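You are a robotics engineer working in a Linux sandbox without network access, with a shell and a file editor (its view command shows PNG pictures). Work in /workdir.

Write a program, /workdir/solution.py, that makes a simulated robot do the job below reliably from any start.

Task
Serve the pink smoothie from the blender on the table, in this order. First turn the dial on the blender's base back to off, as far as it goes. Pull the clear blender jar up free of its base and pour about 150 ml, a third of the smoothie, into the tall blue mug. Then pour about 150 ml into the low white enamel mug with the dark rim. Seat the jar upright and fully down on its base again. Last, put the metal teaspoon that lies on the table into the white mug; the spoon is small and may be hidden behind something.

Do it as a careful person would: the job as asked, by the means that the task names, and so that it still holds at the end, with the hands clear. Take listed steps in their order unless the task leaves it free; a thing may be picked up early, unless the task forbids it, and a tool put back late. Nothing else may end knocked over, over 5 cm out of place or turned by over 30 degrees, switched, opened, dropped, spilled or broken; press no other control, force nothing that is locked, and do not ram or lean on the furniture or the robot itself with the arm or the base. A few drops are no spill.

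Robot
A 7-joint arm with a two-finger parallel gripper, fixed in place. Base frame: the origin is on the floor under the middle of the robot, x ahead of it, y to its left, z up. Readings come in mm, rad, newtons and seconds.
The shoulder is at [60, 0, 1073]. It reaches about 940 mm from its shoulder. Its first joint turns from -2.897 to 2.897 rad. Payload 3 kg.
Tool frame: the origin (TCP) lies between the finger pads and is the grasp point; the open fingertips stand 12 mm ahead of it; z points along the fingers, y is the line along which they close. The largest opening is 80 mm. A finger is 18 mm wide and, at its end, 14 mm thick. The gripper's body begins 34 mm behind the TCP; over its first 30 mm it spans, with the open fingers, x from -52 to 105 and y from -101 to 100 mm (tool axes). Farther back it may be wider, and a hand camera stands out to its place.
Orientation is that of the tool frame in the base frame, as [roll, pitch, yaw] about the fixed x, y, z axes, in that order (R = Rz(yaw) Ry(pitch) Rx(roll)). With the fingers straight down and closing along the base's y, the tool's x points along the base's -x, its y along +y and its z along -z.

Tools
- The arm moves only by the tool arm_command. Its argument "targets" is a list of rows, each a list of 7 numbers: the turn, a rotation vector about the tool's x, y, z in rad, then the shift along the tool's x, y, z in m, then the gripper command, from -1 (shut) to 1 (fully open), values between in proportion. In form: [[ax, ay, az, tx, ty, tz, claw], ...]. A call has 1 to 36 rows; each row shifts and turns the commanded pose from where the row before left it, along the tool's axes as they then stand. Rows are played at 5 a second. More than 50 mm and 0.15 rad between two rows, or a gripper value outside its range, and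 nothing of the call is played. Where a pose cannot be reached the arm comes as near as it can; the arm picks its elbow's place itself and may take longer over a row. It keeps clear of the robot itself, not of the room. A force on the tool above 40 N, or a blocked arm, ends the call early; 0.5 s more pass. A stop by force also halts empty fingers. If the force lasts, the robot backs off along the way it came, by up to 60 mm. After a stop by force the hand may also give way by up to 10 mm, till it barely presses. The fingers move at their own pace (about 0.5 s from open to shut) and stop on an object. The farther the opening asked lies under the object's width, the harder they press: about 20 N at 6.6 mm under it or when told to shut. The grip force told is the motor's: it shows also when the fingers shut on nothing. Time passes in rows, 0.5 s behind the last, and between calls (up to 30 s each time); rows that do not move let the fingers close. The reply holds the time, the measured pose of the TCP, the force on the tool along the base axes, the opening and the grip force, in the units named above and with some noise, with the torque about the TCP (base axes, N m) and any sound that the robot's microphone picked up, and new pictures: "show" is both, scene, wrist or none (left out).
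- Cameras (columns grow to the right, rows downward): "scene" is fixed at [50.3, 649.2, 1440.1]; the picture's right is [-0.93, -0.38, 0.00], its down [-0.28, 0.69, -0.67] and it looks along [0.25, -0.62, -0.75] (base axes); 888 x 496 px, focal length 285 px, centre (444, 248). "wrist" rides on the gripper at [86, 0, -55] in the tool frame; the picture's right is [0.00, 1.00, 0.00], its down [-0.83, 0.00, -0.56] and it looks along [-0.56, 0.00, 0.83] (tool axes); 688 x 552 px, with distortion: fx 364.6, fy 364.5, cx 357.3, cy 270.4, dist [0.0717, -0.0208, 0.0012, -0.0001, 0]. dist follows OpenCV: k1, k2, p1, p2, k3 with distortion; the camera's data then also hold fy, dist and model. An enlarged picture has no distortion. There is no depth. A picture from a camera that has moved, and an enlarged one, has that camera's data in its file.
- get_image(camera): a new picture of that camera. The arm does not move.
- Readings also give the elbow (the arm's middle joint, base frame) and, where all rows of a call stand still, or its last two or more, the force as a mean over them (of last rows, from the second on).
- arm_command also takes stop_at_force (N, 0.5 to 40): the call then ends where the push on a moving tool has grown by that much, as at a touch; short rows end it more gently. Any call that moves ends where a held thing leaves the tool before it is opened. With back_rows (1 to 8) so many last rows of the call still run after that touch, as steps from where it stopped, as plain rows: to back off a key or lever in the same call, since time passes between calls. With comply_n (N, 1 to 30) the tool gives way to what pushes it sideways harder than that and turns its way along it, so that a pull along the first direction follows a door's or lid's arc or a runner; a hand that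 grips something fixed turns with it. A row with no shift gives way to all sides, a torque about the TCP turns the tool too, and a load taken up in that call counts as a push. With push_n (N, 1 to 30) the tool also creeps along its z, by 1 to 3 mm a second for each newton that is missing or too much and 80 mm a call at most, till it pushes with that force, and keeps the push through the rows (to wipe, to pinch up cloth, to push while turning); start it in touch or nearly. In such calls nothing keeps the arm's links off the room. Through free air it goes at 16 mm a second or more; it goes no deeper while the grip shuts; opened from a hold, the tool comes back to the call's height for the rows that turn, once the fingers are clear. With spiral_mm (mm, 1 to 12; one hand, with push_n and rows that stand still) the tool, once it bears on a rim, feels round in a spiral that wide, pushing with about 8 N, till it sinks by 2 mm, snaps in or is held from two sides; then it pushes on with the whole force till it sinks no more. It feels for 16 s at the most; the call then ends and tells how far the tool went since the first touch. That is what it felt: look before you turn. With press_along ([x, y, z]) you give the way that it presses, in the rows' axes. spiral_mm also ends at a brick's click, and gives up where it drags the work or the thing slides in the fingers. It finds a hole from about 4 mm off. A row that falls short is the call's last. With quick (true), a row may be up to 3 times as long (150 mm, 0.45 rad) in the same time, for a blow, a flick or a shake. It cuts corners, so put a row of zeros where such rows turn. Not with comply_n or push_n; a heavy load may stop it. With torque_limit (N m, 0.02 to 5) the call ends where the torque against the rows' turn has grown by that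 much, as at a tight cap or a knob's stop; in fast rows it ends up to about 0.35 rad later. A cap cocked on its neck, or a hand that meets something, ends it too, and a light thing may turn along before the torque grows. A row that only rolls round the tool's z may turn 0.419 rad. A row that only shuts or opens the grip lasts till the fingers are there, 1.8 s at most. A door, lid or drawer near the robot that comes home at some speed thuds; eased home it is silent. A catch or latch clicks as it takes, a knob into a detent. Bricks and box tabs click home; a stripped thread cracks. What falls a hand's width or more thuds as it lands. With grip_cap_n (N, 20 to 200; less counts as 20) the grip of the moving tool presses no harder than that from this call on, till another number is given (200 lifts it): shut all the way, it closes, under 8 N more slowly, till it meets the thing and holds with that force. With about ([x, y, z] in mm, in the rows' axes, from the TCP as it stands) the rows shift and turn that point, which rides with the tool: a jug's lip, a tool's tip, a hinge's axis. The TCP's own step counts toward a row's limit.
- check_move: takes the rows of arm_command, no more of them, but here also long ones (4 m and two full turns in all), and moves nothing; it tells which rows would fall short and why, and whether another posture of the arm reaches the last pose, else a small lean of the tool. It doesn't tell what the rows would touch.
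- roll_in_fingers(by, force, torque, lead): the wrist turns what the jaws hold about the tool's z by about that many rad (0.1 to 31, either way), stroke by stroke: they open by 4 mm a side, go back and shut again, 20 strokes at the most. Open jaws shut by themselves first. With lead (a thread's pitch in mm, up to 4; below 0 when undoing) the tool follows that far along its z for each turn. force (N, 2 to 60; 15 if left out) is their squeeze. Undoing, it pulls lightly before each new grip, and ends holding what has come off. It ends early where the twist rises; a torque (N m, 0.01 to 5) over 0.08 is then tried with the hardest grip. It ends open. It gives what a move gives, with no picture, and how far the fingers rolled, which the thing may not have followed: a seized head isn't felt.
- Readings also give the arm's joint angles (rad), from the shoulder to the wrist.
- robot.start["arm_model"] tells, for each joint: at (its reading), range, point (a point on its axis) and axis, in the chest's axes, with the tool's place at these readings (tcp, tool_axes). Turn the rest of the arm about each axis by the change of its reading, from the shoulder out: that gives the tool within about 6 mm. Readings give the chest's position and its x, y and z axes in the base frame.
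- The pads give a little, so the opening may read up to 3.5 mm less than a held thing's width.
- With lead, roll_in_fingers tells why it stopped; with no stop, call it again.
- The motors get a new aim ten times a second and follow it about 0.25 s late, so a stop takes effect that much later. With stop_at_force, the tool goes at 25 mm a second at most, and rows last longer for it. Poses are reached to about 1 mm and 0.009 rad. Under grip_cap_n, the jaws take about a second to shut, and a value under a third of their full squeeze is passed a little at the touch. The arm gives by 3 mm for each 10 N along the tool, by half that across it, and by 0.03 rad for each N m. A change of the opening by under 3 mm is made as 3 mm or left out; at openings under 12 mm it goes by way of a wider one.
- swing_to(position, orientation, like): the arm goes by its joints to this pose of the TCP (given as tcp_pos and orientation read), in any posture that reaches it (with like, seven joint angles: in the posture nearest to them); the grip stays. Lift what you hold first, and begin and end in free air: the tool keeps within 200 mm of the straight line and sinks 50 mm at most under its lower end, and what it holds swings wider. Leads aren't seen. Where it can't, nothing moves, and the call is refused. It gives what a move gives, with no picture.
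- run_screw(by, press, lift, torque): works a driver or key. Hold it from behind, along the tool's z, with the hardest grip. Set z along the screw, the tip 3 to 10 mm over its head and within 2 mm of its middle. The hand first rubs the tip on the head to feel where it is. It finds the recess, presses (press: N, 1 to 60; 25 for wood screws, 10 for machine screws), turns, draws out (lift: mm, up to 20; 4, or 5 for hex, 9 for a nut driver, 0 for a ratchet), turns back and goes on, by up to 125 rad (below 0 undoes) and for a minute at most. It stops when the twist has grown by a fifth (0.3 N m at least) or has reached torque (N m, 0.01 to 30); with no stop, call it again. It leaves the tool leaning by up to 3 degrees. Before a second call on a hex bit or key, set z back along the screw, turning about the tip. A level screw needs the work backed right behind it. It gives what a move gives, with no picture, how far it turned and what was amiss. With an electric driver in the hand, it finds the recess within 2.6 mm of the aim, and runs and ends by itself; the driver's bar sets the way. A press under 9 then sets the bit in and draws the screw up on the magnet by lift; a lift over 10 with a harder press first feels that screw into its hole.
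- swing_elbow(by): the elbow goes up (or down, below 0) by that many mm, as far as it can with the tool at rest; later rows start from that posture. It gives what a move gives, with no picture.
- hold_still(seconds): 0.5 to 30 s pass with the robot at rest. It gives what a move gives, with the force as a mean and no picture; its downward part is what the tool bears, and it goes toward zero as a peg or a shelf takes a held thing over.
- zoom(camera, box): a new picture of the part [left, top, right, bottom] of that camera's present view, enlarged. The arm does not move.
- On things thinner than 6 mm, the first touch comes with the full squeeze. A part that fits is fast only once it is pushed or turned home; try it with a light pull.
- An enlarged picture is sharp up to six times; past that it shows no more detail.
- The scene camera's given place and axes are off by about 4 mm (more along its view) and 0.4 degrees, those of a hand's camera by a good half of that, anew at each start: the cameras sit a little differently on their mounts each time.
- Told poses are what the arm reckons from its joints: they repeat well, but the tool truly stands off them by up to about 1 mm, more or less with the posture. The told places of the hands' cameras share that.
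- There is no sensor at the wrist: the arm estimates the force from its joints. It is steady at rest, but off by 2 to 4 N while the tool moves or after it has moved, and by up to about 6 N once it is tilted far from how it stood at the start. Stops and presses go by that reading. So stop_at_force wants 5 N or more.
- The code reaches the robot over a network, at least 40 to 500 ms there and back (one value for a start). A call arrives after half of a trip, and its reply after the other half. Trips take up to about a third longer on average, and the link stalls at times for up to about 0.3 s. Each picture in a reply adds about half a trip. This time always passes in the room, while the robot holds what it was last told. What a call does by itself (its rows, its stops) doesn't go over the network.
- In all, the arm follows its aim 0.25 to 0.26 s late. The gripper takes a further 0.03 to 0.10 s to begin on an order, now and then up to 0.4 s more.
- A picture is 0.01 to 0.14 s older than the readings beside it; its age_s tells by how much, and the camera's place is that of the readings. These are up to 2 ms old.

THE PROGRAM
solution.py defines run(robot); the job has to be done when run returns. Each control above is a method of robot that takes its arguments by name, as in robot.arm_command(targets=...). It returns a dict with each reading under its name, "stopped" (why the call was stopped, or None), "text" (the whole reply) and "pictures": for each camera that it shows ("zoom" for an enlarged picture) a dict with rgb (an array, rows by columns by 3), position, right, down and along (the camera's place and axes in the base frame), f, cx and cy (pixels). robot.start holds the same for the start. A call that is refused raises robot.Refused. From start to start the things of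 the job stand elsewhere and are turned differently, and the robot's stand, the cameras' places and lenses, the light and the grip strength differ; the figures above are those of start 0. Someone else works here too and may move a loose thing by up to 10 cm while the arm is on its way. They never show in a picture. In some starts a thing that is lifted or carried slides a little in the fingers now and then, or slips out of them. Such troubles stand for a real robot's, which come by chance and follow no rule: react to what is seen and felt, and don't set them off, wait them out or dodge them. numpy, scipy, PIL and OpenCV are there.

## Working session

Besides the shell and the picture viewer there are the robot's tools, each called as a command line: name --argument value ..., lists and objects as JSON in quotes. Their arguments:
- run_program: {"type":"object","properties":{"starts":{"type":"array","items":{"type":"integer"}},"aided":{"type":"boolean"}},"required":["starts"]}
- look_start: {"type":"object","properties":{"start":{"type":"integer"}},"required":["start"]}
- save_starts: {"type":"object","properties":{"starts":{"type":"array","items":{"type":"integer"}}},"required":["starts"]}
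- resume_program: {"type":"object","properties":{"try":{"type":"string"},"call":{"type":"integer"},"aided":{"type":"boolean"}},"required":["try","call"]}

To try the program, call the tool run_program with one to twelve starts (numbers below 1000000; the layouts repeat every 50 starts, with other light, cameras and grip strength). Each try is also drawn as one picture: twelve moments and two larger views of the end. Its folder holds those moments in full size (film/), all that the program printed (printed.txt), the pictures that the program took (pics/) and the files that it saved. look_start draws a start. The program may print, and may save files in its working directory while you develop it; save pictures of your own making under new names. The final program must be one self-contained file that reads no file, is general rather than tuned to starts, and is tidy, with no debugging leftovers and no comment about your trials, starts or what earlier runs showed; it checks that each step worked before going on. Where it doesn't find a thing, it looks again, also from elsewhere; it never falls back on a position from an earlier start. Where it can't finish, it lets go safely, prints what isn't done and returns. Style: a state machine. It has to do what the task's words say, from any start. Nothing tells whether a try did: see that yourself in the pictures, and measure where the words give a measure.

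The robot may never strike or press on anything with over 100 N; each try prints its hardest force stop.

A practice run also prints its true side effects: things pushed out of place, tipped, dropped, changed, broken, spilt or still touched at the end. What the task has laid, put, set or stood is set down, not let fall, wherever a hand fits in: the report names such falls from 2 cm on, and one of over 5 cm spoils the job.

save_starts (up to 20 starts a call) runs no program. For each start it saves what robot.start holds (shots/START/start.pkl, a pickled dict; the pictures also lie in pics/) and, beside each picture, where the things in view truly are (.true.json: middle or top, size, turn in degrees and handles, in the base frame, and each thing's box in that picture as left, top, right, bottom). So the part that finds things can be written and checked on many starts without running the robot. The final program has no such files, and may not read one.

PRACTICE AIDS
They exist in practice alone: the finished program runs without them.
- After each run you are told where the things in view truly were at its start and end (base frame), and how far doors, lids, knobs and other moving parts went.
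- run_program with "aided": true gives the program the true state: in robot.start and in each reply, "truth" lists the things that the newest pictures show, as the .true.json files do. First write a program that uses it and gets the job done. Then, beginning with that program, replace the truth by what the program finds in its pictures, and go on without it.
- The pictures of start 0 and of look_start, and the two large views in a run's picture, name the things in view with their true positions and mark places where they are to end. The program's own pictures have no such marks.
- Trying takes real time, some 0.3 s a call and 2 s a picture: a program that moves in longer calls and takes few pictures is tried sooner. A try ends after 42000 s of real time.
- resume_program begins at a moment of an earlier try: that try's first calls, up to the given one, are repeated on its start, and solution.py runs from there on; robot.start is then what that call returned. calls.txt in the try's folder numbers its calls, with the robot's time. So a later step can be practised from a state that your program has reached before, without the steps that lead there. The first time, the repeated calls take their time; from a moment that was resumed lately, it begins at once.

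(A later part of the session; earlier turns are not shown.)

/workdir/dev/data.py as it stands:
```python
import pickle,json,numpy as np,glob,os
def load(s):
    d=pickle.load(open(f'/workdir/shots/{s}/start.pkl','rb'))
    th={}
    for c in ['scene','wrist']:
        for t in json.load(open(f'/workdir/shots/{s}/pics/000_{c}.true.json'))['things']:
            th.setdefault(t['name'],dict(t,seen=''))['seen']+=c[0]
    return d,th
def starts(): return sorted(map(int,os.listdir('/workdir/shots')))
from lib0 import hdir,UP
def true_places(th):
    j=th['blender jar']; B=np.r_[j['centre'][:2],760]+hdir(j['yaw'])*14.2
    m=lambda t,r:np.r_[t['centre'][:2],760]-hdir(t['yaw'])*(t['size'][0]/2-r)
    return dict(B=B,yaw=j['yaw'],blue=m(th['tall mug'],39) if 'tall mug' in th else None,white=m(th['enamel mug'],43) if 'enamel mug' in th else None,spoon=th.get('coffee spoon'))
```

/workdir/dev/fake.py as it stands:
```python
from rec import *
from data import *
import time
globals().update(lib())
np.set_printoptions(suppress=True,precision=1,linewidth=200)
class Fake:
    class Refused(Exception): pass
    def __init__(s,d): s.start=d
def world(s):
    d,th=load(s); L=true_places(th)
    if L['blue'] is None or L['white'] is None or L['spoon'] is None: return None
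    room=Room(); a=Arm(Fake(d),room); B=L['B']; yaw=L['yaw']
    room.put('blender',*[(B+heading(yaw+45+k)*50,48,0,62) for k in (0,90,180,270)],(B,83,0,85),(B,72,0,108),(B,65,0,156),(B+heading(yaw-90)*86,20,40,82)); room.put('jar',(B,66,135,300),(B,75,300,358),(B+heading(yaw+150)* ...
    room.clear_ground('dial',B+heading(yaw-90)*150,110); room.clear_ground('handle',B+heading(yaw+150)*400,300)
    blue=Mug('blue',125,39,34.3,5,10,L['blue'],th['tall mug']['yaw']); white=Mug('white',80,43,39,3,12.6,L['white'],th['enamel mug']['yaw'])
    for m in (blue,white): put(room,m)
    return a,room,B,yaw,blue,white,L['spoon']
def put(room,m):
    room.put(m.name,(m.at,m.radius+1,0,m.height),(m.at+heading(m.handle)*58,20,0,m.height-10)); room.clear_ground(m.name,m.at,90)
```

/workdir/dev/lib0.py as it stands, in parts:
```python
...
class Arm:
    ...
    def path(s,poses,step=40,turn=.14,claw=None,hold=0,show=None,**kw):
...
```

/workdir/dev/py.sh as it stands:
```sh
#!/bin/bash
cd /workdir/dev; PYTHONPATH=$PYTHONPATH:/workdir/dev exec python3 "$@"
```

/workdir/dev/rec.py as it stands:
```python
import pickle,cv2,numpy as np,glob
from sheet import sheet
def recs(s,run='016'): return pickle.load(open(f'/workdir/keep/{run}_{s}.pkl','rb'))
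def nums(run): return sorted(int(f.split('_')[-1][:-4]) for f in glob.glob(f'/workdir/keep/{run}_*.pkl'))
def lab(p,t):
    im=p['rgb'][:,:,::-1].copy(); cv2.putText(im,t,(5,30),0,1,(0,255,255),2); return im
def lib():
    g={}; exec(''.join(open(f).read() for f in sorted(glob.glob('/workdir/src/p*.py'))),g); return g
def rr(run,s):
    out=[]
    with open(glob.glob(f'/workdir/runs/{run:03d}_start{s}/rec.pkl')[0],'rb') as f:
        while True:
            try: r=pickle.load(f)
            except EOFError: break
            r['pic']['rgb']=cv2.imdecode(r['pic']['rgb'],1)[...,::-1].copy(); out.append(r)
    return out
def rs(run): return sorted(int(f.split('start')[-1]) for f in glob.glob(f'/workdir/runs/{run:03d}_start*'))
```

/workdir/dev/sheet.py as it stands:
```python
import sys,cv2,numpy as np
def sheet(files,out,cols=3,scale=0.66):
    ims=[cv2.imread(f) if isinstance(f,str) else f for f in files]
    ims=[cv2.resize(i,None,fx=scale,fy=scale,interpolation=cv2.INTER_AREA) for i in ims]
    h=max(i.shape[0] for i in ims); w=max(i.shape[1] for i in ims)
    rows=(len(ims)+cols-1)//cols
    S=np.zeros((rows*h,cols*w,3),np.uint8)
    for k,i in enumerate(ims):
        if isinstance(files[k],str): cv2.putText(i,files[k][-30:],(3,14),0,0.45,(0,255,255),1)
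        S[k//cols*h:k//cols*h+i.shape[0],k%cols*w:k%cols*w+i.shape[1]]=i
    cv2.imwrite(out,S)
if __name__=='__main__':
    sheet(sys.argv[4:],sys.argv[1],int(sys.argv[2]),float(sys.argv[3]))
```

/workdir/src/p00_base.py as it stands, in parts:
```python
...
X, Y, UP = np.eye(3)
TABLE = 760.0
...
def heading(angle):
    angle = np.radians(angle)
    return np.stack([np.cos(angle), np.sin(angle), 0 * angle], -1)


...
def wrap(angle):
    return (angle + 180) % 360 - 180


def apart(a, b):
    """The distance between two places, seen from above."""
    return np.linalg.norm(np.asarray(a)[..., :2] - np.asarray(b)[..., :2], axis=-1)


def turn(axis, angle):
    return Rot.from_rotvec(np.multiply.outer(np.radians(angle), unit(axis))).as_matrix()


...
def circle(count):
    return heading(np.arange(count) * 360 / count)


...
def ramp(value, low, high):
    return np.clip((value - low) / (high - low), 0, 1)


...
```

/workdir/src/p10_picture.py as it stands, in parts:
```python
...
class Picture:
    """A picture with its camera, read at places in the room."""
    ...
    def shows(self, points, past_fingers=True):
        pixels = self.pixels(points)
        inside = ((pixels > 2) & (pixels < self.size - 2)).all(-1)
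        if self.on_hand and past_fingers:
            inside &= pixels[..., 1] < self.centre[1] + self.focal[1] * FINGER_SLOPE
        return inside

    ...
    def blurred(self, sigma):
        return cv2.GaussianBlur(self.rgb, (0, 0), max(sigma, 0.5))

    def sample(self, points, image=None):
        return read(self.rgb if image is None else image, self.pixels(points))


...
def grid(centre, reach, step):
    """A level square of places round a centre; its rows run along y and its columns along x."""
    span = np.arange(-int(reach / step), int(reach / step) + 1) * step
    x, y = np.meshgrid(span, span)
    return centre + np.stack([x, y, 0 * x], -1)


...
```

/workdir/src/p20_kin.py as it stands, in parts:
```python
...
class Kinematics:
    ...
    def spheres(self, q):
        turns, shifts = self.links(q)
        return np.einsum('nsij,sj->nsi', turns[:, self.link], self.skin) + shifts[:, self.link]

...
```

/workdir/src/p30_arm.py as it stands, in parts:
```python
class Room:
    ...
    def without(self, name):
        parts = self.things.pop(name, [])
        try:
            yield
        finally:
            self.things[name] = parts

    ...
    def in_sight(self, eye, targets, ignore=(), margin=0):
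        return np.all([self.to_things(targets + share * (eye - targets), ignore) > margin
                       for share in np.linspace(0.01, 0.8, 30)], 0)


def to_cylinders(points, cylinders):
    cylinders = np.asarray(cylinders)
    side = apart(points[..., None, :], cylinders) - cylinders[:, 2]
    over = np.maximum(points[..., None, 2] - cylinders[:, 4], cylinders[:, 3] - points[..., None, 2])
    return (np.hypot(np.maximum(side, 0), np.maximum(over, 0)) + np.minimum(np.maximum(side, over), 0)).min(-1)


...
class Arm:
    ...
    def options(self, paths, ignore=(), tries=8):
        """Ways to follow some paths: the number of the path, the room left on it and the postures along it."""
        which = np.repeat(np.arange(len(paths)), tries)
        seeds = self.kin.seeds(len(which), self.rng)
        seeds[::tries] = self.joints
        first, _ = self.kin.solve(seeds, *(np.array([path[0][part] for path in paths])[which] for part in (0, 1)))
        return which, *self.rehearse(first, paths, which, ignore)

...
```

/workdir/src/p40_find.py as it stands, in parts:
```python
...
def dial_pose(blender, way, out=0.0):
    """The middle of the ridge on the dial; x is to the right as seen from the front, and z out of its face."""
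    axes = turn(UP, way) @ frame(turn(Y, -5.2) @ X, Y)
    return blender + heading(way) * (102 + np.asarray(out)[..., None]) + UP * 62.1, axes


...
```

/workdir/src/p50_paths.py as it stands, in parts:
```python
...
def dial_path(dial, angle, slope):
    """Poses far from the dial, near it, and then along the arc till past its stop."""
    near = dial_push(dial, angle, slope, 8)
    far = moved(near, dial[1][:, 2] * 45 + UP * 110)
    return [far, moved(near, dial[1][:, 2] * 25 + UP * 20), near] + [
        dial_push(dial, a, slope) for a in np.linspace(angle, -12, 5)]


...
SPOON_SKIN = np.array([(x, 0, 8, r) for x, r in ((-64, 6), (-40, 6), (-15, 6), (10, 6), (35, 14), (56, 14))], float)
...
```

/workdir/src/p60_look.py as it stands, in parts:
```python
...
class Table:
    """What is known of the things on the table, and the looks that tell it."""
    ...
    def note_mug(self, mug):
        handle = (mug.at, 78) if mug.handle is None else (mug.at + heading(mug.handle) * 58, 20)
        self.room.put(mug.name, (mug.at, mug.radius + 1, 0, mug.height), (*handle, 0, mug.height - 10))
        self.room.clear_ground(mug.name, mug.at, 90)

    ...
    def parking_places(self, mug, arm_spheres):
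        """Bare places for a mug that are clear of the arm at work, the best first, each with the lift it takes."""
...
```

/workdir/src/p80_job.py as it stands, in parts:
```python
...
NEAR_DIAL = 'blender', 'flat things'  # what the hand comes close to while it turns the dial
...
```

View /workdir/tmp/a.jpg

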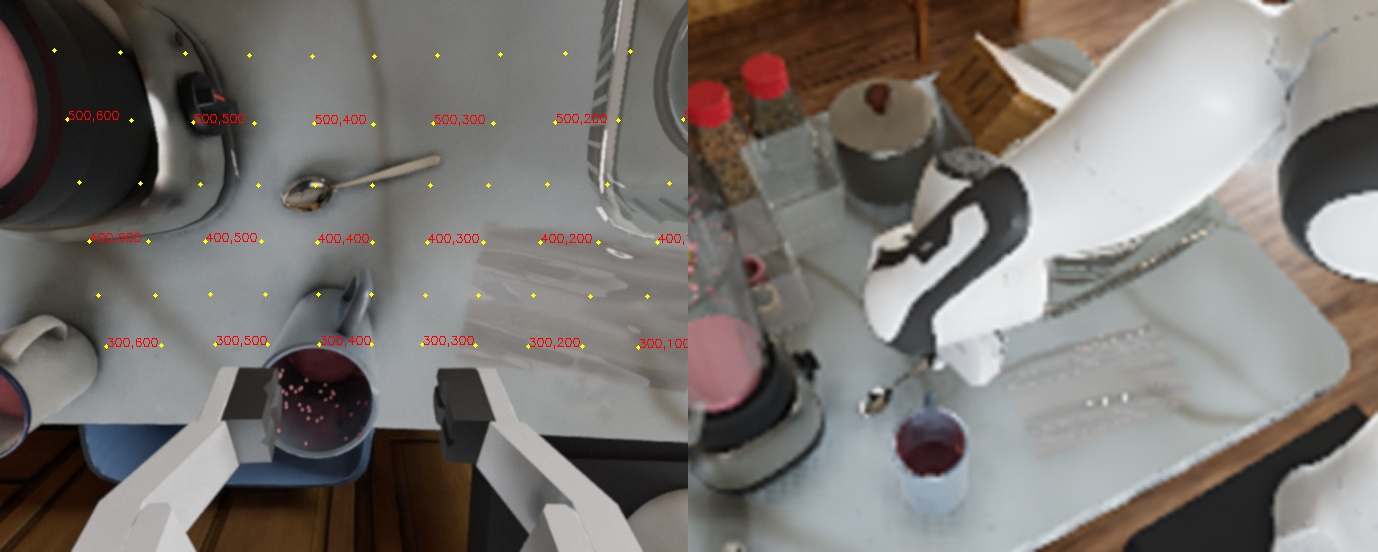

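```bash
cd /workdir; ls runs | awk -F_ '{print $1}' | sort | uniq -c | tr '\n' ' '; ls runs/0{20,22,28}*/rec.pkl | wc -l; dev/py.sh - <<'E'
from rec import *
globals().update(lib())
for run,s in ((28,2029),(28,2030)):
    R=rr(run,s)
    print(s,[(r['n'],r['state'][:8],[w for w in r['who'] if w not in('g','<genexpr>','call')][:2]) for r in R if r['pic'].get('dist') is not None][:40])
E
grep -n "parking_places" runs/028_start2029/log.txt | cut -c1-600; sed -n '/MAKE_ROOM/,/TURN_DIAL/p' runs/028_start2029/log.txt | cut -c1-150 | head -40
```

```text
      1 003       1 004       1 005       1 006       1 007       1 008       1 009       1 010       1 011       3 012       3 013       3 014       6 015       8 016      12 017       3 018       4 019      12 020       4 021      12 022       1 023      10 024       8 025       2 026       8 027      12 028 36
2029 [(2, 'find_ble', ['picture', 'blender_guesses']), (8, 'find_mug', ['picture', 'overviews']), (10, 'find_mug', ['picture', 'overviews']), (12, 'find_mug', ['picture', 'overviews']), (15, 'find_mug', ['picture', 'look_at_mug']), (19, 'find_mug', ['picture', 'look_at_mug']), (24, 'make_roo', ['picture', 'look_at_mug']), (38, 'make_roo', ['picture', 'look_at_mug']), (40, 'make_roo', ['picture', 'look_at_mug']), (54, 'return_m', ['picture', 'look_at_mug']), (59, 'return_m', ['picture', 'look_at_mug']), (64, 'return_m', ['picture', 'look_at_mug']), (69, 'return_m', ['picture', 'look_at_mug']), (74, 'return_m', ['picture', 'look_at_mug']), (79, 'return_m', ['picture', 'look_at_mug']), (84, 'return_m', ['picture', 'look_at_mug']), (89, 'return_m', ['picture', 'look_at_mug']), (94, 'return_m', ['picture', 'look_at_mug']), (99, 'return_m', ['picture', 'look_at_mug']), (104, 'return_m', ['picture', 'look_at_mug']), (109, 'return_m',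 ['picture', 'look_at_mug']), (114, 'return_m', ['picture', 'look_at_mug'])]
2030 [(2, 'find_ble', ['picture', 'blender_guesses']), (9, 'find_mug', ['picture', 'overviews']), (11, 'find_mug', ['picture', 'overviews']), (13, 'find_mug', ['picture', 'overviews']), (16, 'find_mug', ['picture', 'look_at_mug']), (19, 'find_mug', ['picture', 'look_at_mug']), (26, 'make_roo', ['picture', 'look_at_mug']), (40, 'make_roo', ['picture', 'look_at_mug']), (52, 'return_m', ['picture', 'look_at_mug']), (66, 'return_m', ['picture', 'look_at_mug']), (69, 'grip_jar', ['picture', 'look_at_mug']), (72, 'grip_jar', ['picture', 'look_at_mug']), (119, 'check_se', ['picture', 'look_at_mug']), (124, 'check_se', ['picture', 'look_at_mug']), (130, 'pick_spo', ['picture', 'look_at_spoon']), (138, 'pick_spo', ['picture', 'look_at_spoon']), (146, 'pick_spo', ['picture', 'look_at_spoon']), (153, 'pick_spo', ['picture', 'look_at_spoon']), (160, 'pick_spo', ['picture', 'look_at_spoon']), (168, 'pick_spo', ['picture', 'look_at_spoon']), (175, 'pick_spo', ['picture', 'look_at_spoon']), (183, 'pick_spo', ['picture', 'look_at_spoon']), (191, 'pick_spo', ['picture', 'look_at_spoon']), (199, 'pick_spo', ['picture', 'look_at_spoon']), (207, 'pick_spo', ['picture', 'look_at_spoon']), (214, 'pick_spo', ['picture', 'look_at_spoon'])]
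38:   > parking_places [(array([ -56., -104.,    0.]), 19), (array([ -96., -104.,    0.]), 12), (array([-168.,  -40.,    0.]), 12), (array([-136.,  -88.,    0.]), 12), (array([-176.,   32.,    0.]), 12), (array([-192.,   -8.,    0.]), 12), (array([-120., -136.,    0.]), 12), (array([-176.,  -80.,    0.]), 12), (array([128., -32.,   0.]), 19), (array([-208.,  -48.,    0.]), 12), (array([-160., -120.,    0.]), 12), (array([ -80., -144.,    0.]), 19), (array([112., -72.,   0.]), 19), (array([168., -24.,   0.]), 19)]
== MAKE_ROOM 33.8
  #23 swing_to t36.5 real93 cpu0.5 qerr 0.03
  #24 get_image t-1.0 real94 cpu0.0 look_at_mug<g<find_mug
  #25 zoom t-1.0 real96 cpu0.2 look_at_mug<g<find_mug
   > spot_mug [(0, np.float64(0.85))]
   > look_at_mug (True, 'blue', array([470.3, 243.5, 760. ]), array([470.2, 243.4, 760. ]), np.float64(-71.00000000000003), array([ 0.3, -1.1,  0. ]))
   > parking_places [(array([ -56., -104.,    0.]), 19), (array([ -96., -104.,    0.]), 12), (array([-168.,  -40.,    0.]), 12), (array([-136.,  -88.,
  #26 swing_to t40.4 real104 cpu1.5 qerr 0.01
  #27 zoom t-1.0 real106 cpu0.0 confirm_mug<shift_mug<make_room
   > spot_mug [(0, np.float64(0.83))]
  #28 arm_command t42.1 real109 cpu0.0 rows3 p[500.1 264.2 902.9] F[ 0.2  0.1 -0.4] w30.2
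  #29 zoom t-1.0 real110 cpu0.0 confirm_mug<shift_mug<make_room
   > spot_mug [(0, np.float64(0.76))]
  #30 arm_command t44.1 real113 cpu0.0 rows1 p[501.1 264.9 880. ] F[0.3 0.5 0. ] w30.2
  #31 arm_command t45.4 real116 cpu0.0 rows2 p[500.7 264.9 880.1] F[-1.8  0.3  0. ] w5.8
  #32 arm_command t46.7 real120 cpu0.0 rows3 p[501.2 264.8 899. ] F[ 0.3 -0.6 -3.9] w5.8
  #33 arm_command t49.1 real130 cpu0.0 rows8 p[445.  164.4 902.6] F[-0.9 12.9  0.9] w6.0
  #34 arm_command t52.8 real159 cpu0.0 rows15 p[443.2 157.  879.5] F[-4.1  3.9  6.1] w6.2
   > touch 3.7
  #35 arm_command t54.9 real176 cpu0.0 rows2 p[442.2 156.7 880.2] F[-0.7  0.8 -1.8] w29.8
  #36 arm_command t56.4 real189 cpu0.0 rows4 p[442.4 155.7 945.5] F[ 0.3 -0.7 -1. ] w29.8
  #37 swing_to t58.4 real193 cpu0.3 qerr 0.05
  #38 get_image t-1.0 real195 cpu0.0 look_at_mug<g<find_mug
  #39 swing_to t60.5 real198 cpu0.5 qerr 0.05
  #40 get_image t-1.0 real200 cpu0.0 look_at_mug<g<find_mug
  #41 zoom t-1.0 real202 cpu0.2 look_at_mug<g<find_mug
   > spot_mug [(1, np.float64(0.49))]
   > look_at_mug (True, 'blue', array([414.2, 139.4, 760. ]), array([403. , 107.9, 760. ]), None, array([  9.4, -33.1,   0. ]))
== MAKE_ROOM 60.5
== TURN_DIAL 60.5
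```

```bash
cd /workdir; cat > dev/h1.py <<'E'
from rec import *
import sys
globals().update(lib())
def views_of(R,upto,kinds=('overviews','look_at_mug','look_at_spoon')):
    return [(r,Picture(r['pic'],mount_error=r['mount'])) for r in R if r['n']<=upto and r['pic'].get('dist') is not None and any(k in r['who'] for k in kinds)]
def truthB(R):
    for r in R:
        t=r['truth'].get('cordless blender')
        if t: return np.r_[t['centre'][:2],760.],t['yaw']
def oddmap(p,near):
    light=np.log(p.blurred(1.2).mean(-1)+12)
    edges=cv2.dilate(np.hypot(*np.gradient(light)).astype(np.float32),None)
    around=near+circle(48)*np.array([70,100,130])[:,None,None]; around=around[p.shows(around)]
    if len(around)<=40: return None
    off=np.abs(light-np.percentile(p.sample(around,light),65))
    return np.maximum(ramp(off,0.45,0.8),ramp(edges,0.025,0.06)).astype(np.float32)
if __name__=='__main__':
    run,s,upto=map(int,sys.argv[1:4]); R=rr(run,s); V=views_of(R,upto)
    ims=[]
    for r,p in V[:3]+V[-1:]:
        near=r['mugs']['blue'][0] if r['mugs']['blue'][0] is not None else [x for x in R if x['mugs']['blue'][0] is not None][0]['mugs']['blue'][0]
        o=oddmap(p,near)
        ims.append(lab(r['pic'],str(r['n'])))
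        ims.append(np.dstack([(o if o is not None else p.rgb[...,0]*0)*255]*3).astype(np.uint8))
    sheet(ims,'../tmp/a.jpg',4,0.65)
E
dev/py.sh h1.py 28 2029 24
```

```text
(no output)
```

View /workdir/tmp/a.jpg

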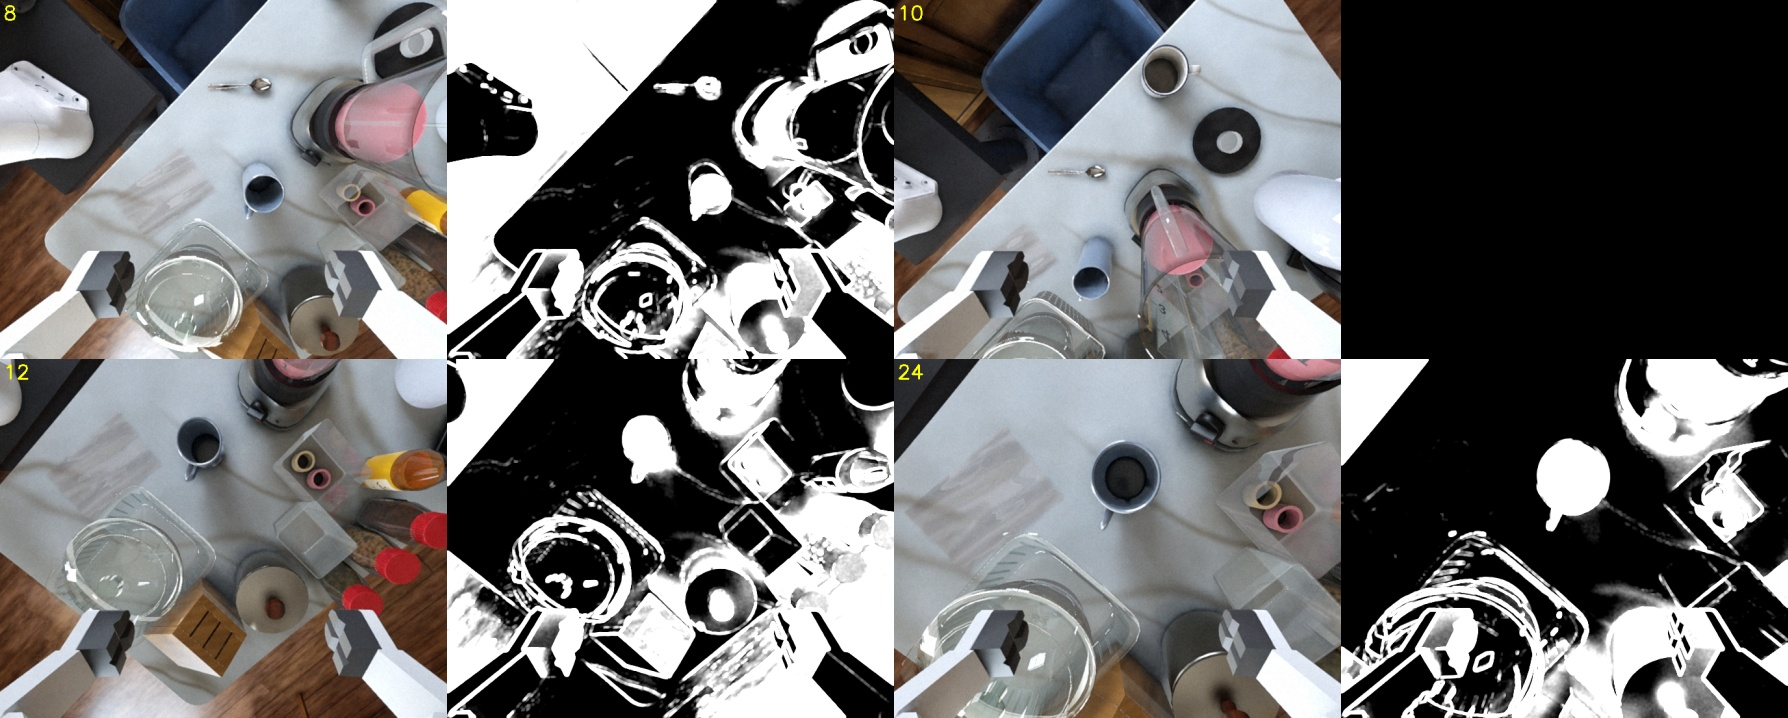

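```bash
cd /workdir; dev/py.sh - <<'E'
from fake import *
allt={}
for s in starts():
    d,th=load(s); 
    if 'blender jar' not in th: continue
    L=true_places(th); B=L['B']; Rm=turn(UP,8-L['yaw'])
    f=lambda p:(Rm@(np.array(p,float)-B))[:2]
    for k,t in th.items():
        if t.get('centre') is not None and t.get('size') is not None and len(t['size'])==3 and k not in('tall mug','enamel mug','coffee spoon'):
            allt.setdefault(k,[]).append(np.r_[f(t['centre']),t['centre'][2]+t['size'][2]/2-760,t['size'][:2],wrap(t['yaw']+8-L['yaw'])])
    sp=th.get('coffee spoon')
    print(s,'robot',f([0,0,0]).round(),'blue',None if L['blue'] is None else (f(L['blue']).round(),round(wrap(th['tall mug']['yaw']+8-L['yaw']))),'white',None if L['white'] is None else f(L['white']).round(),'spoon',sp and (f(sp['centre']).round(),round(wrap(sp['yaw']+8-L['yaw']))))
for k,v in allt.items(): print(k,np.median(v,0).round(),len(v))
E
```

```text
0 robot [-490. -500.] blue (array([-146., -209.]), 169) white [-169.  136.] spoon (array([-149.,  -67.]), -81)
1 robot [-490. -450.] blue (array([ -42., -169.]), -63) white [-167.  119.] spoon (array([-190., -104.]), -7)
2 robot [-490. -450.] blue (array([-171., -212.]), 66) white [-150.  261.] spoon (array([-166.,   -2.]), 48)
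3 robot [-490. -450.] blue (array([  17., -235.]), 73) white [-237.  -32.] spoon (array([-202., -210.]), 35)
4 robot [-490. -450.] blue (array([  41., -186.]), 177) white [-208.  341.] spoon (array([-215., -169.]), 6)
5 robot [-490. -550.] blue (array([-226., -234.]), 4) white [-231.  143.] spoon (array([-226.,  -22.]), -48)
6 robot [-490. -450.] blue (array([-188., -215.]), 174) white [-187.  237.] spoon (array([-213.,   70.]), -37)
7 robot [-440. -500.] blue (array([  41., -273.]), 81) white [-193.  269.] spoon (array([-227.,  -62.]), -83)
8 robot [-490. -450.] blue (array([-188., -202.]), 114) white [-159.  280.] spoon (array([-241.,  -14.]), -68)
9 robot [-490. -450.] blue (array([ -67., -179.]), -155) white [-199.  149.] spoon (array([-218.,   21.]), 174)
10 robot [-490. -450.] blue (array([-122., -198.]), -138) white [-150.  293.] spoon (array([-135.,   43.]), -88)
11 robot [-490. -500.] blue (array([-146., -182.]), -100) white [-185.  169.] spoon (array([-229.,  -79.]), -88)
12 robot [-490. -450.] blue (array([-224., -190.]), 24) white [-211.   72.] spoon (array([-200.,  -50.]), 0)
13 robot [-440. -500.] blue (array([  12., -200.]), 177) white [-207.  267.] spoon (array([-226.,  -32.]), -157)
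14 robot [-440. -500.] blue (array([ -34., -166.]), -13) white [-214.  218.] spoon (array([-143., -211.]), 83)
15 robot [-490. -450.] blue (array([-224., -191.]), 5) white [-144.  196.] spoon (array([-106., -194.]), -98)
16 robot [-490. -450.] blue (array([ -39., -177.]), 23) white [-196.  221.] spoon (array([-179.,  -76.]), -74)
17 robot [-490. -500.] blue (array([   4., -254.]), 85) white [-193.   67.] spoon (array([-217., -192.]), -106)
18 robot [-490. -450.] blue (array([-234., -209.]), 1) white [-202.  244.] spoon (array([-212.,  -30.]), 25)
19 robot [-490. -450.] blue (array([ -57., -197.]), -34) white [-174.  170.] spoon (array([-208.,  -68.]), -89)
20 robot [-490. -500.] blue (array([-209., -144.]), -76) white [-193.  329.] spoon (array([-171.,   40.]), 83)
21 robot [-490. -550.] blue (array([  16., -178.]), -134) white [-215.  148.] spoon (array([-213.,  -31.]), -112)
22 robot [-490. -450.] blue (array([  47., -186.]), 5) white [-222.   88.] spoon (array([-167.,  -89.]), 64)
23 robot [-490. -550.] blue (array([-136., -164.]), -173) white [-236.   94.] spoon (array([-150.,  -17.]), -82)
24 robot [-490. -450.] blue (array([ -42., -202.]), 95) white [-193.  345.] spoon (array([-204., -131.]), 2)
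25 robot [-490. -450.] blue (array([-127., -206.]), -6) white [-217.   96.] spoon (array([-219., -127.]), -179)
26 robot [-490. -550.] blue (array([ -64., -187.]), -100) white [-219.  128.] spoon (array([-170.,  -44.]), 89)
27 robot [-490. -450.] blue (array([-195., -186.]), 164) white [-153.  206.] spoon (array([-213.,  -25.]), -111)
28 robot [-490. -450.] blue (array([-116., -160.]), -98) white [-202.  228.] spoon (array([-172.,  -28.]), 106)
29 robot [-490. -450.] blue (array([ -20., -205.]), -72) white [-214.  196.] spoon (array([-202.,  -89.]), 46)
30 robot [-490. -550.] blue (array([-170., -163.]), -24) white [-204.  102.] spoon (array([ -36., -189.]), 105)
31 robot [-490. -450.] blue (array([ -43., -226.]), 143) white [-167.  162.] spoon (array([-223.,   22.]), 20)
32 robot [-490. -450.] blue (array([ -18., -187.]), -82) white [-159.   68.] spoon (array([-186.,  -58.]), -51)
33 robot [-490. -450.] blue (array([-203., -161.]), 153) white [-212.  282.] spoon (array([-212.,  -31.]), -16)
34 robot [-490. -450.] blue (array([-209., -222.]), 61) white [-197.   53.] spoon (array([ -22., -179.]), -87)
35 robot [-490. -450.] blue (array([ -18., -183.]), -115) white [-225.  152.] spoon (array([-256., -204.]), -88)
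blender jar [-14.  -2. 358. 177. 148.   8.] 36
casserole lid [  45. -485.  192.  222.  222.    0.] 15
glass casserole [  45. -485.  131.  224.  224.    0.] 11
small pot lid [ 295. -325.  156.  148.  148.    0.] 2
ribbed baking dish [  50. -505.   78.  250.  332.    2.] 4
red cap [ 382. -200.  184.   56.   56.    0.] 1
cordless blender [ -0.   0. 156. 168. 168.   8.] 6
lid [275.  15. 236.  32.  32.  50.] 3
slotted wooden block [ 242. -530.  184.  128.  240.   -1.] 1
white cap [195. 215. 276.  42.  42.  20.] 1
napkin ring [149. -75.  32.  42.  42.   0.] 1
```

```bash
cd /workdir; grep -l "parking_places" runs/0*/log.txt | tr '\n' ' ' | sed 's/runs\///g; s/\/log.txt//g'; echo; dev/py.sh - <<'E'
from fake import *
import glob
allt={}
for run in (20,22,28):
  for s in rs(run)[:5]:
    R=rr(run,s); T={}
    for r in R[::-1]: T.update(r['truth'])
    if 'cordless blender' not in T: continue
    B=np.r_[T['cordless blender']['centre'][:2],760]; Rm=turn(UP,8-T['cordless blender']['yaw'])
    for k,t in T.items():
        if t.get('centre') is not None and k not in('tall mug','enamel mug','coffee spoon'):
            sz=t.get('size') or [0,0,0]
            allt.setdefault(k,[]).append(np.r_[(Rm@(np.array(t['centre'])-B))[:2],t['centre'][2]+sz[2]/2-760,sz[:2],wrap((t.get('yaw') or 0)+8-T['cordless blender']['yaw'])])
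for k,v in allt.items(): print(k,np.median(v,0).round(),len(v))
E
```

```text
018_start0 018_start1 018_start5 019_start0 019_start1 019_start9 020_start1 020_start11 020_start13 020_start19 020_start2 020_start200 020_start22 020_start3 020_start4 020_start7 022_start0 022_start13 022_start15 022_start16 022_start23 022_start25 022_start28 022_start32 022_start9 028_start2006 028_start2010 028_start2014 028_start2017 028_start2021 028_start2024 028_start2026 028_start2029 028_start2030 028_start2031 
blender dial [ 12. -87.  61.   0.   0.   0.] 15
blender jar [-14.  -2. 358. 177. 148.   8.] 15
cordless blender [  0.   0. 156. 168. 168.   8.] 15
blender lid [ -5. 210.  34. 152. 152.   0.] 15
white cap [195. 215. 276.  42.  42.  20.] 15
clear wrap [-154. -400.    3.    0.    0.    0.] 15
napkin ring [201. -75.  32.  42.  42.   0.] 15
clear bag [175. -75.  48.   0.   0.   0.] 15
casserole lid [  45. -485.  192.  222.  222.    0.] 15
glass casserole [  45. -485.  131.  224.  224.    0.] 15
clear food tub [ 263. -178.  120.  130.  100.    0.] 15
small pot lid [ 295. -325.  156.  148.  148.    0.] 15
ribbed baking dish [  50. -505.   78.  250.  332.    2.] 15
red cap [ 368. -115.  184.   56.   56.    8.] 14
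lid [275.  15. 236.  32.  32.  50.] 15
gallon jug [190. 227. 262. 152. 171.  20.] 15
vinegar bottle [275.  15. 232.  68.  68.  50.] 15
steel pot [ 295. -325.  114.  144.  144.    0.] 13
slotted wooden block [ 243. -530.  184.  128.  240.   -1.] 7
big spice jar [ 368. -115.  164.   72.   72.    8.] 1
```

```bash
cd /workdir; cat > dev/h2.py <<'E'
from fake import *
import sys,os
def boxd(p,c,h,top):
    d=np.abs(p[...,:2]-c)-h; side=np.linalg.norm(np.maximum(d,0),axis=-1)+np.minimum(d.max(-1),0); over=p[...,2]-top
    return np.hypot(np.maximum(side,0),np.maximum(over,0))+np.minimum(np.maximum(side,over),0)
def true_gap(P,B,yaw):
    p=(P-B)@turn(UP,8-yaw).T
    return np.min([boxd(p@turn(UP,-2).T,turn(UP,-2)[:2,:2]@[50,-505],[125,166],78),boxd(p,[175,-75],[63,50],111),boxd(p,[263,-178],[65,50],120),
        to_cylinders(p,[(295,-325,74,0,156),(45,-485,112,0,170),(-5,210,76,0,30)])],0)
def setup(run,s,kind):
    f=f'/workdir/tmp/h_{run}_{s}.pkl'
    if not os.path.exists(f):
        R=[r for r in rr(run,s) if r['pic'].get('dist') is not None or 'look_at_spoon' in r['who']]; pickle.dump(R,open(f,'wb'))
    R=pickle.load(open(f,'rb'))
    a,room,B,yaw,blue,white,sp=world(s%50)
    t=Table(a); t.blender=B; t.blue,t.white=blue,white; t.mugs=blue,white
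    t.dial,t.dial_angle=dial_pose(B,yaw-90),60
    P=lambda r:Picture(r['pic'],mount_error=r['mount'])
    if kind=='park':
        w=[r for r in R if r['state']=='make_room' and 'look_at_mug' in r['who']]
    else: w=[r for r in R if 'look_at_spoon' in r['who'] and r['pic'].get('dist') is not None]
    if not w: return None
    w=w[0]; t.wide_view=P(w); t.views=[P(r) for r in R if 'overviews' in r['who'] and r['n']<w['n']][-3:]
    for m in t.mugs:
        m.at,m.handle=w['mugs'][m.name][:2]; t.note_mug(m)
    t.find_mug=lambda m:None
    return a,room,B,yaw,t,w
def hand_at_dial(a,room,t):
    paths=[dial_path(t.dial,60,sl) for sl in (48,55)]
    with room.without('blue'),room.without('white'):
        _,margin,traces=a.options(paths,NEAR_DIAL,30)
    hand=a.kin.spheres(traces[margin.argmax()])[:,a.kin.hand]
    return np.column_stack([hand.reshape(-1,3),np.tile(a.kin.radii[a.kin.hand],len(hand))])
CASES=[(20,s) for s in (1,11,13,19,2,200,22,3,4,7)]+[(22,s) for s in (0,13,15,16,23,25,28,32,9)]+[(28,s) for s in (2006,2010,2014,2017,2021,2024,2026,2029,2030,2031)]
if __name__=='__main__':
  worst=[]
  for run,s in CASES:
    w=setup(run,s,'park')
    if w is None: continue
    a,room,B,yaw,t,rec=w; m=t.blue; hand=hand_at_dial(a,room,t)
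    G=t.parking_places(m,hand); o=''
    sp=[r for r in pickle.load(open(f'/workdir/tmp/h_{run}_{s}.pkl','rb')) if 'coffee spoon' in r['truth']][0]['truth']['coffee spoon']
    SP=np.r_[sp['centre'][:2],760]+SPOON_SKIN[:,:3]@turn(UP,-sp['yaw'])
    for k,(g,lift) in enumerate(G[:3]):
        way=m.at+np.linspace(0.2,1,9)[:,None]*(g-m.at)+UP*60
        gap=min((true_gap(way,B,yaw)-39).min(),(true_gap(way+heading(m.handle)*68,B,yaw)-10).min())
        edge=((g-B)@turn(UP,8-yaw).T)[0]+290-39
        o+=' | d%3.0f gap%4.0f edge%4.0f sp%4.0f l%d'%(apart(g,m.at),gap,edge,(apart(SP,g)-SPOON_SKIN[:,3]).min()-39,lift)
        if k==0: worst.append(gap)
    print(run,'%4d'%s,'%2d'%len(G),o)
  print(np.sort(worst).round())
E
time dev/py.sh h2.py
```

```text
20    1 14  | d162 gap  93 edge  50 sp  43 l12 | d168 gap  63 edge  58 sp  85 l12 | d170 gap  30 edge  82 sp 120 l12
20   11 14  | d105 gap 130 edge  90 sp  23 l12 | d144 gap 136 edge  98 sp  33 l12 | d 84 gap 118 edge  26 sp  18 l19
20   13 14  | d132 gap -16 edge 206 sp 291 l19 | d147 gap  -6 edge 366 sp 364 l19 | d129 gap -20 edge 310 sp 341 l12
20   19 14  | d140 gap  55 edge  68 sp  81 l12 | d136 gap   7 edge 100 sp 127 l12 | d125 gap -16 edge 140 sp 157 l12
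20    2 14  | d 54 gap 130 edge  33 sp  93 l12 | d 85 gap 138 edge  25 sp  54 l12 | d 96 gap  65 edge  73 sp 214 l19
20  200 14  | d109 gap   7 edge 136 sp 139 l12 | d125 gap  -1 edge 184 sp 144 l12 | d 96 gap  44 edge  96 sp 130 l19
20   22 14  | d111 gap   8 edge 338 sp 271 l19 | d108 gap  20 edge 370 sp 289 l19 | d144 gap  -9 edge 378 sp 314 l19
20    3 14  | d120 gap  23 edge 389 sp 248 l19 | d165 gap -16 edge 141 sp 108 l12 | d136 gap -34 edge 181 sp 127 l12
20    4 14  | d133 gap  -0 edge 366 sp 252 l19 | d125 gap  31 edge 390 sp 262 l19 | d160 gap -10 edge 198 sp 131 l19
20    7 14  | d109 gap  18 edge 394 sp 331 l19 | d180 gap -16 edge 122 sp 186 l12 | d112 gap  14 edge 402 sp 353 l19
22    0 14  | d 96 gap  38 edge 103 sp 132 l19 | d111 gap   1 edge 143 sp 142 l19 | d125 gap  -3 edge 183 sp 145 l12
22   13 14  | d132 gap -16 edge 206 sp 291 l19 | d142 gap -13 edge 350 sp 360 l19 | d129 gap -20 edge 310 sp 341 l12AttributeError: 'NoneType' object has no attribute 'radians'

The above exception was the direct cause of the following exception:

Traceback (most recent call last):
  File "/workdir/dev/h2.py", line 46, in <module>
    gap=min((true_gap(way,B,yaw)-39).min(),(true_gap(way+heading(m.handle)*68,B,yaw)-10).min())
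                                                         ~~~~~~~^^^^^^^^^^
  File "<string>", line 34, in heading
TypeError: loop of ufunc does not support argument 0 of type NoneType which has no callable radians method

real	0m29.337s
user	0m27.147s
sys	0m1.202s
```

```bash
cd /workdir; cat > dev/h3.py <<'E'
from h2 import *
def disc(r): return cv2.getStructuringElement(cv2.MORPH_ELLIPSE,(int(r)*2+1,)*2)
def clutter2(pictures, room, places, near, own, lo=0.02, hi=0.045, close=5):
    total, views = np.full((2, *places.shape[:-1]), 0.01)
    for picture in pictures:
        light = np.log(picture.blurred(1.2).mean(-1) + 12)
        edges = cv2.dilate(np.hypot(*np.gradient(light)).astype(np.float32), None)
        around = near + circle(48) * np.array([70, 100, 130])[:, None, None]
        around = around[picture.shows(around)]
        if len(around) > 40:
            feet = picture.eye + (places - picture.eye) * (picture.eye[2] - TABLE) / (picture.eye[2] - places[..., 2:])
            off = np.abs(picture.sample(feet, light) - np.percentile(picture.sample(around, light), 65))
            odd = np.maximum(ramp(off, 0.45, 0.8), ramp(picture.sample(feet, edges), lo, hi))
            seen = picture.shows(feet) & room.in_sight(picture.eye, feet, margin=6)
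            odd = cv2.morphologyEx((odd*seen).astype(np.float32), cv2.MORPH_CLOSE, disc(close))
            total, views = total + odd * seen, views + seen
    return total / views, views
if __name__=='__main__':
  ims=[]; H=float(sys.argv[1]); lo,hi,cl=map(float,sys.argv[2:5])
  for run,s in CASES[int(sys.argv[5])::2]:
    w=setup(run,s,'park')
    if w is None: continue
    a,room,B,yaw,t,rec=w; m=t.blue
    Rm=turn(UP,yaw-8); places=B+(grid(np.array([-30,-230,H]),290,4))@Rm.T
    o,v=clutter2(t.views+[t.wide_view],room,places,m.at,None,lo,hi,cl)
    im=np.dstack([o*255]*3).astype(np.uint8); im[v<0.5]=(90,40,40)
    im=cv2.resize(im,None,fx=3,fy=3,interpolation=cv2.INTER_NEAREST)
    g=cv2.resize(true_gap(places*[1,1,0]+UP*820,B,yaw).astype(np.float32),None,fx=3,fy=3)
    im[np.abs(g)<1.0]=(0,0,255); im=im[::-1].copy()
    cv2.putText(im,f'{run}/{s}',(5,20),0,0.7,(0,255,255),2); ims.append(im)
  sheet(ims,'../tmp/a.jpg',5,0.8)
E
sed -i 's/heading(m.handle)\*68/heading(m.handle if m.handle is not None else load(s%50)[1]["tall mug"]["yaw"])*68/' dev/h2.py
time dev/py.sh h3.py 60 0.02 0.045 5 0
```

```text
real	0m30.598s
user	0m28.212s
sys	0m1.110s
```

View /workdir/tmp/a.jpg

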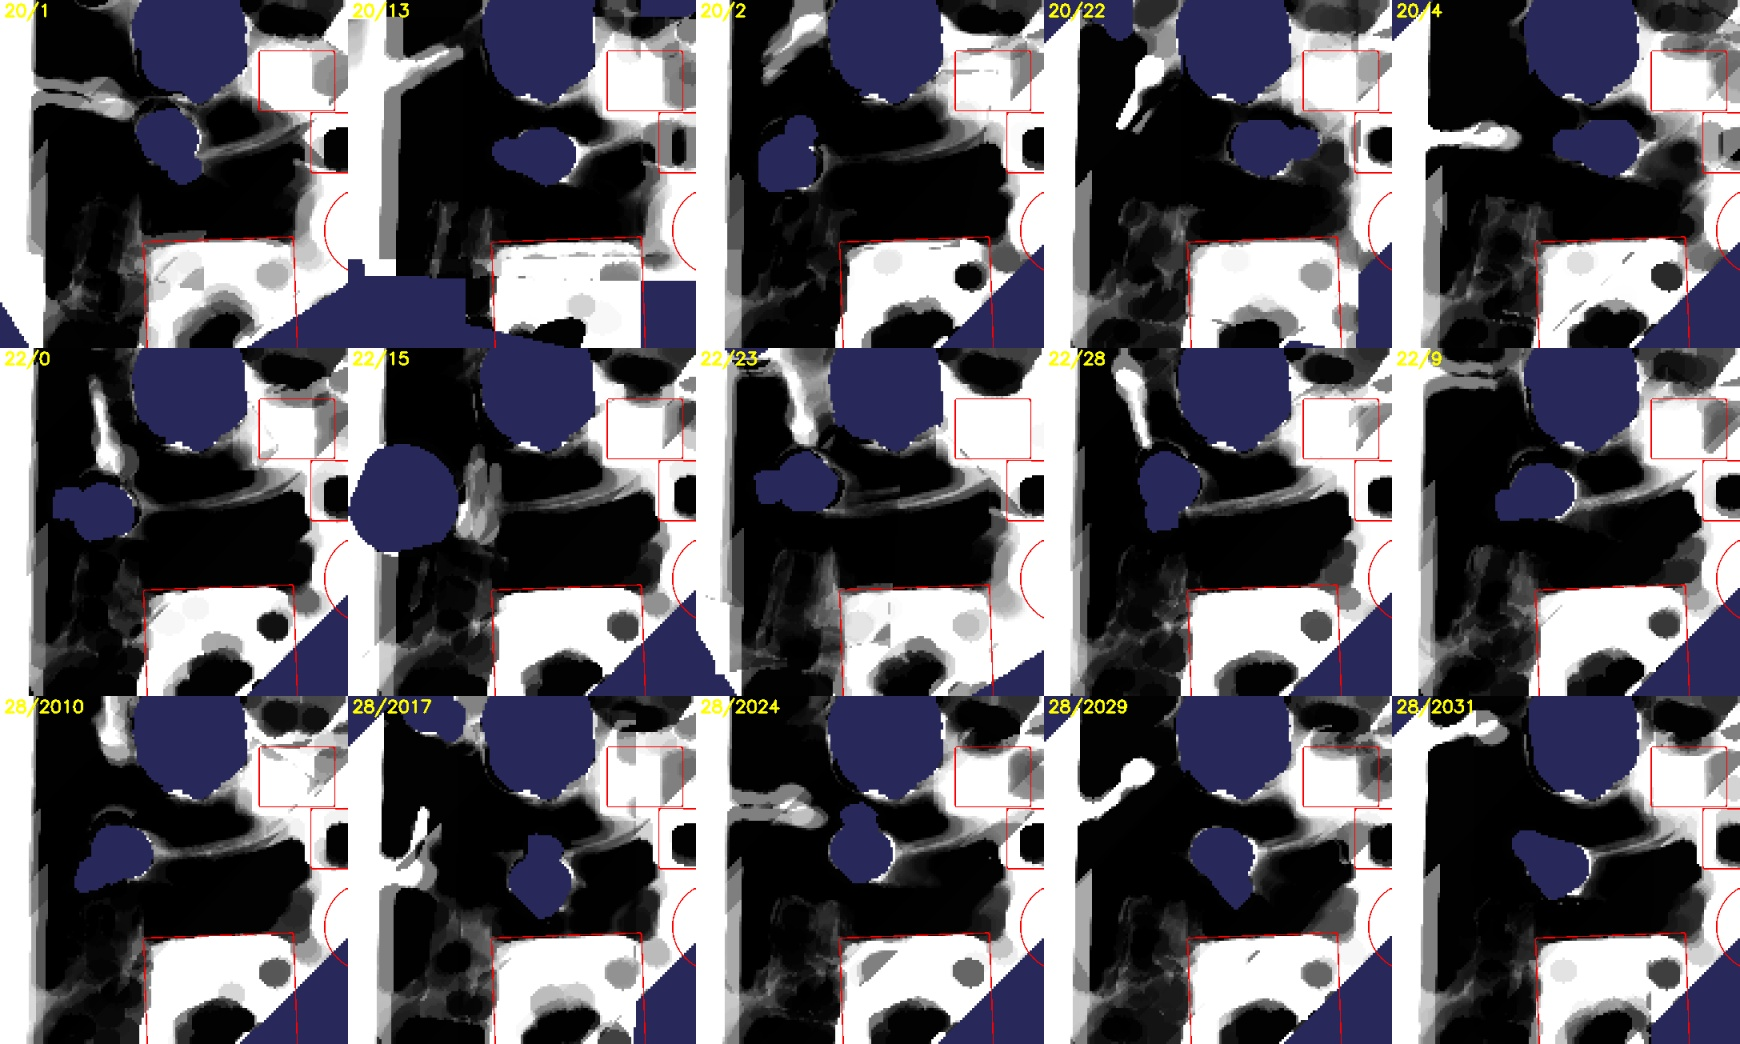

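```bash
cd /workdir; cat > dev/h4.py <<'E'
from h2 import *
def disc(r): return cv2.getStructuringElement(cv2.MORPH_ELLIPSE,(int(r)*2+1,)*2)
def standing(pictures, room, places, near, lo=0.02, hi=0.045, close=5):
    total, views = np.zeros(places.shape[:-1]),np.full(places.shape[:-1], 0.01)
    for picture in pictures:
        light = picture.blurred(1.2).mean(-1) + 12
        edges = cv2.dilate(np.hypot(*np.gradient(light)).astype(np.float32), None)
        around = near + circle(48) * np.array([70, 100, 130])[:, None, None]
        around = around[picture.shows(around)]
        if len(around) > 40:
            feet = picture.eye + (places - picture.eye) * (picture.eye[2] - TABLE) / (picture.eye[2] - places[..., 2:])
            bare=np.percentile(picture.sample(around, light), 65)
            odd = ramp(picture.sample(feet, edges)/bare, lo, hi)*(picture.sample(feet,light)>0.45*bare)
            seen = picture.shows(feet) & room.in_sight(picture.eye, feet, margin=6)
            odd = cv2.morphologyEx((odd*seen).astype(np.float32), cv2.MORPH_CLOSE, disc(close))
            total, views = total + odd * seen, views + seen
    return total / views, views
SP=[(r,s) for r in (20,22,28) for s in rs(r)]
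if __name__=='__main__':
  ims=[]; H=float(sys.argv[1]); lo,hi,cl,th,op=map(float,sys.argv[2:7]); kind=sys.argv[8]
  for run,s in (CASES if kind=='park' else SP)[int(sys.argv[7])::2]:
    w=setup(run,s,kind)
    if w is None: continue
    a,room,B,yaw,t,rec=w; m=t.blue
    c=m.at if kind=='park' else np.r_[rec['truth']['coffee spoon']['centre'][:2],760]
    Rm=turn(UP,yaw-8); places=c+(grid(np.array([0,0,H]),280,4))@Rm.T
    o,v=standing(t.views+[t.wide_view],room,places,c,lo,hi,cl)
    im=np.dstack([o*255]*3).astype(np.uint8); im[v<0.5]=(90,40,40)
    mask=cv2.morphologyEx((o>th).astype(np.uint8),cv2.MORPH_OPEN,disc(op)); im[mask>0]=(0,200,0)
    im=cv2.resize(im,None,fx=3,fy=3,interpolation=cv2.INTER_NEAREST)
    g=cv2.resize(true_gap(places*[1,1,0]+UP*820,B,yaw).astype(np.float32),None,fx=3,fy=3)
    im[np.abs(g)<1.0]=(0,0,255); im=im[::-1].copy()
    cv2.putText(im,f'{run}/{s}',(5,20),0,0.7,(0,255,255),2); ims.append(im)
  sheet(ims,'../tmp/a.jpg',6,0.7)
E
time dev/py.sh h4.py 60 0.018 0.04 5 0.45 4 1 spoon
```

```text
real	0m20.964s
user	0m19.247s
sys	0m0.917s
```

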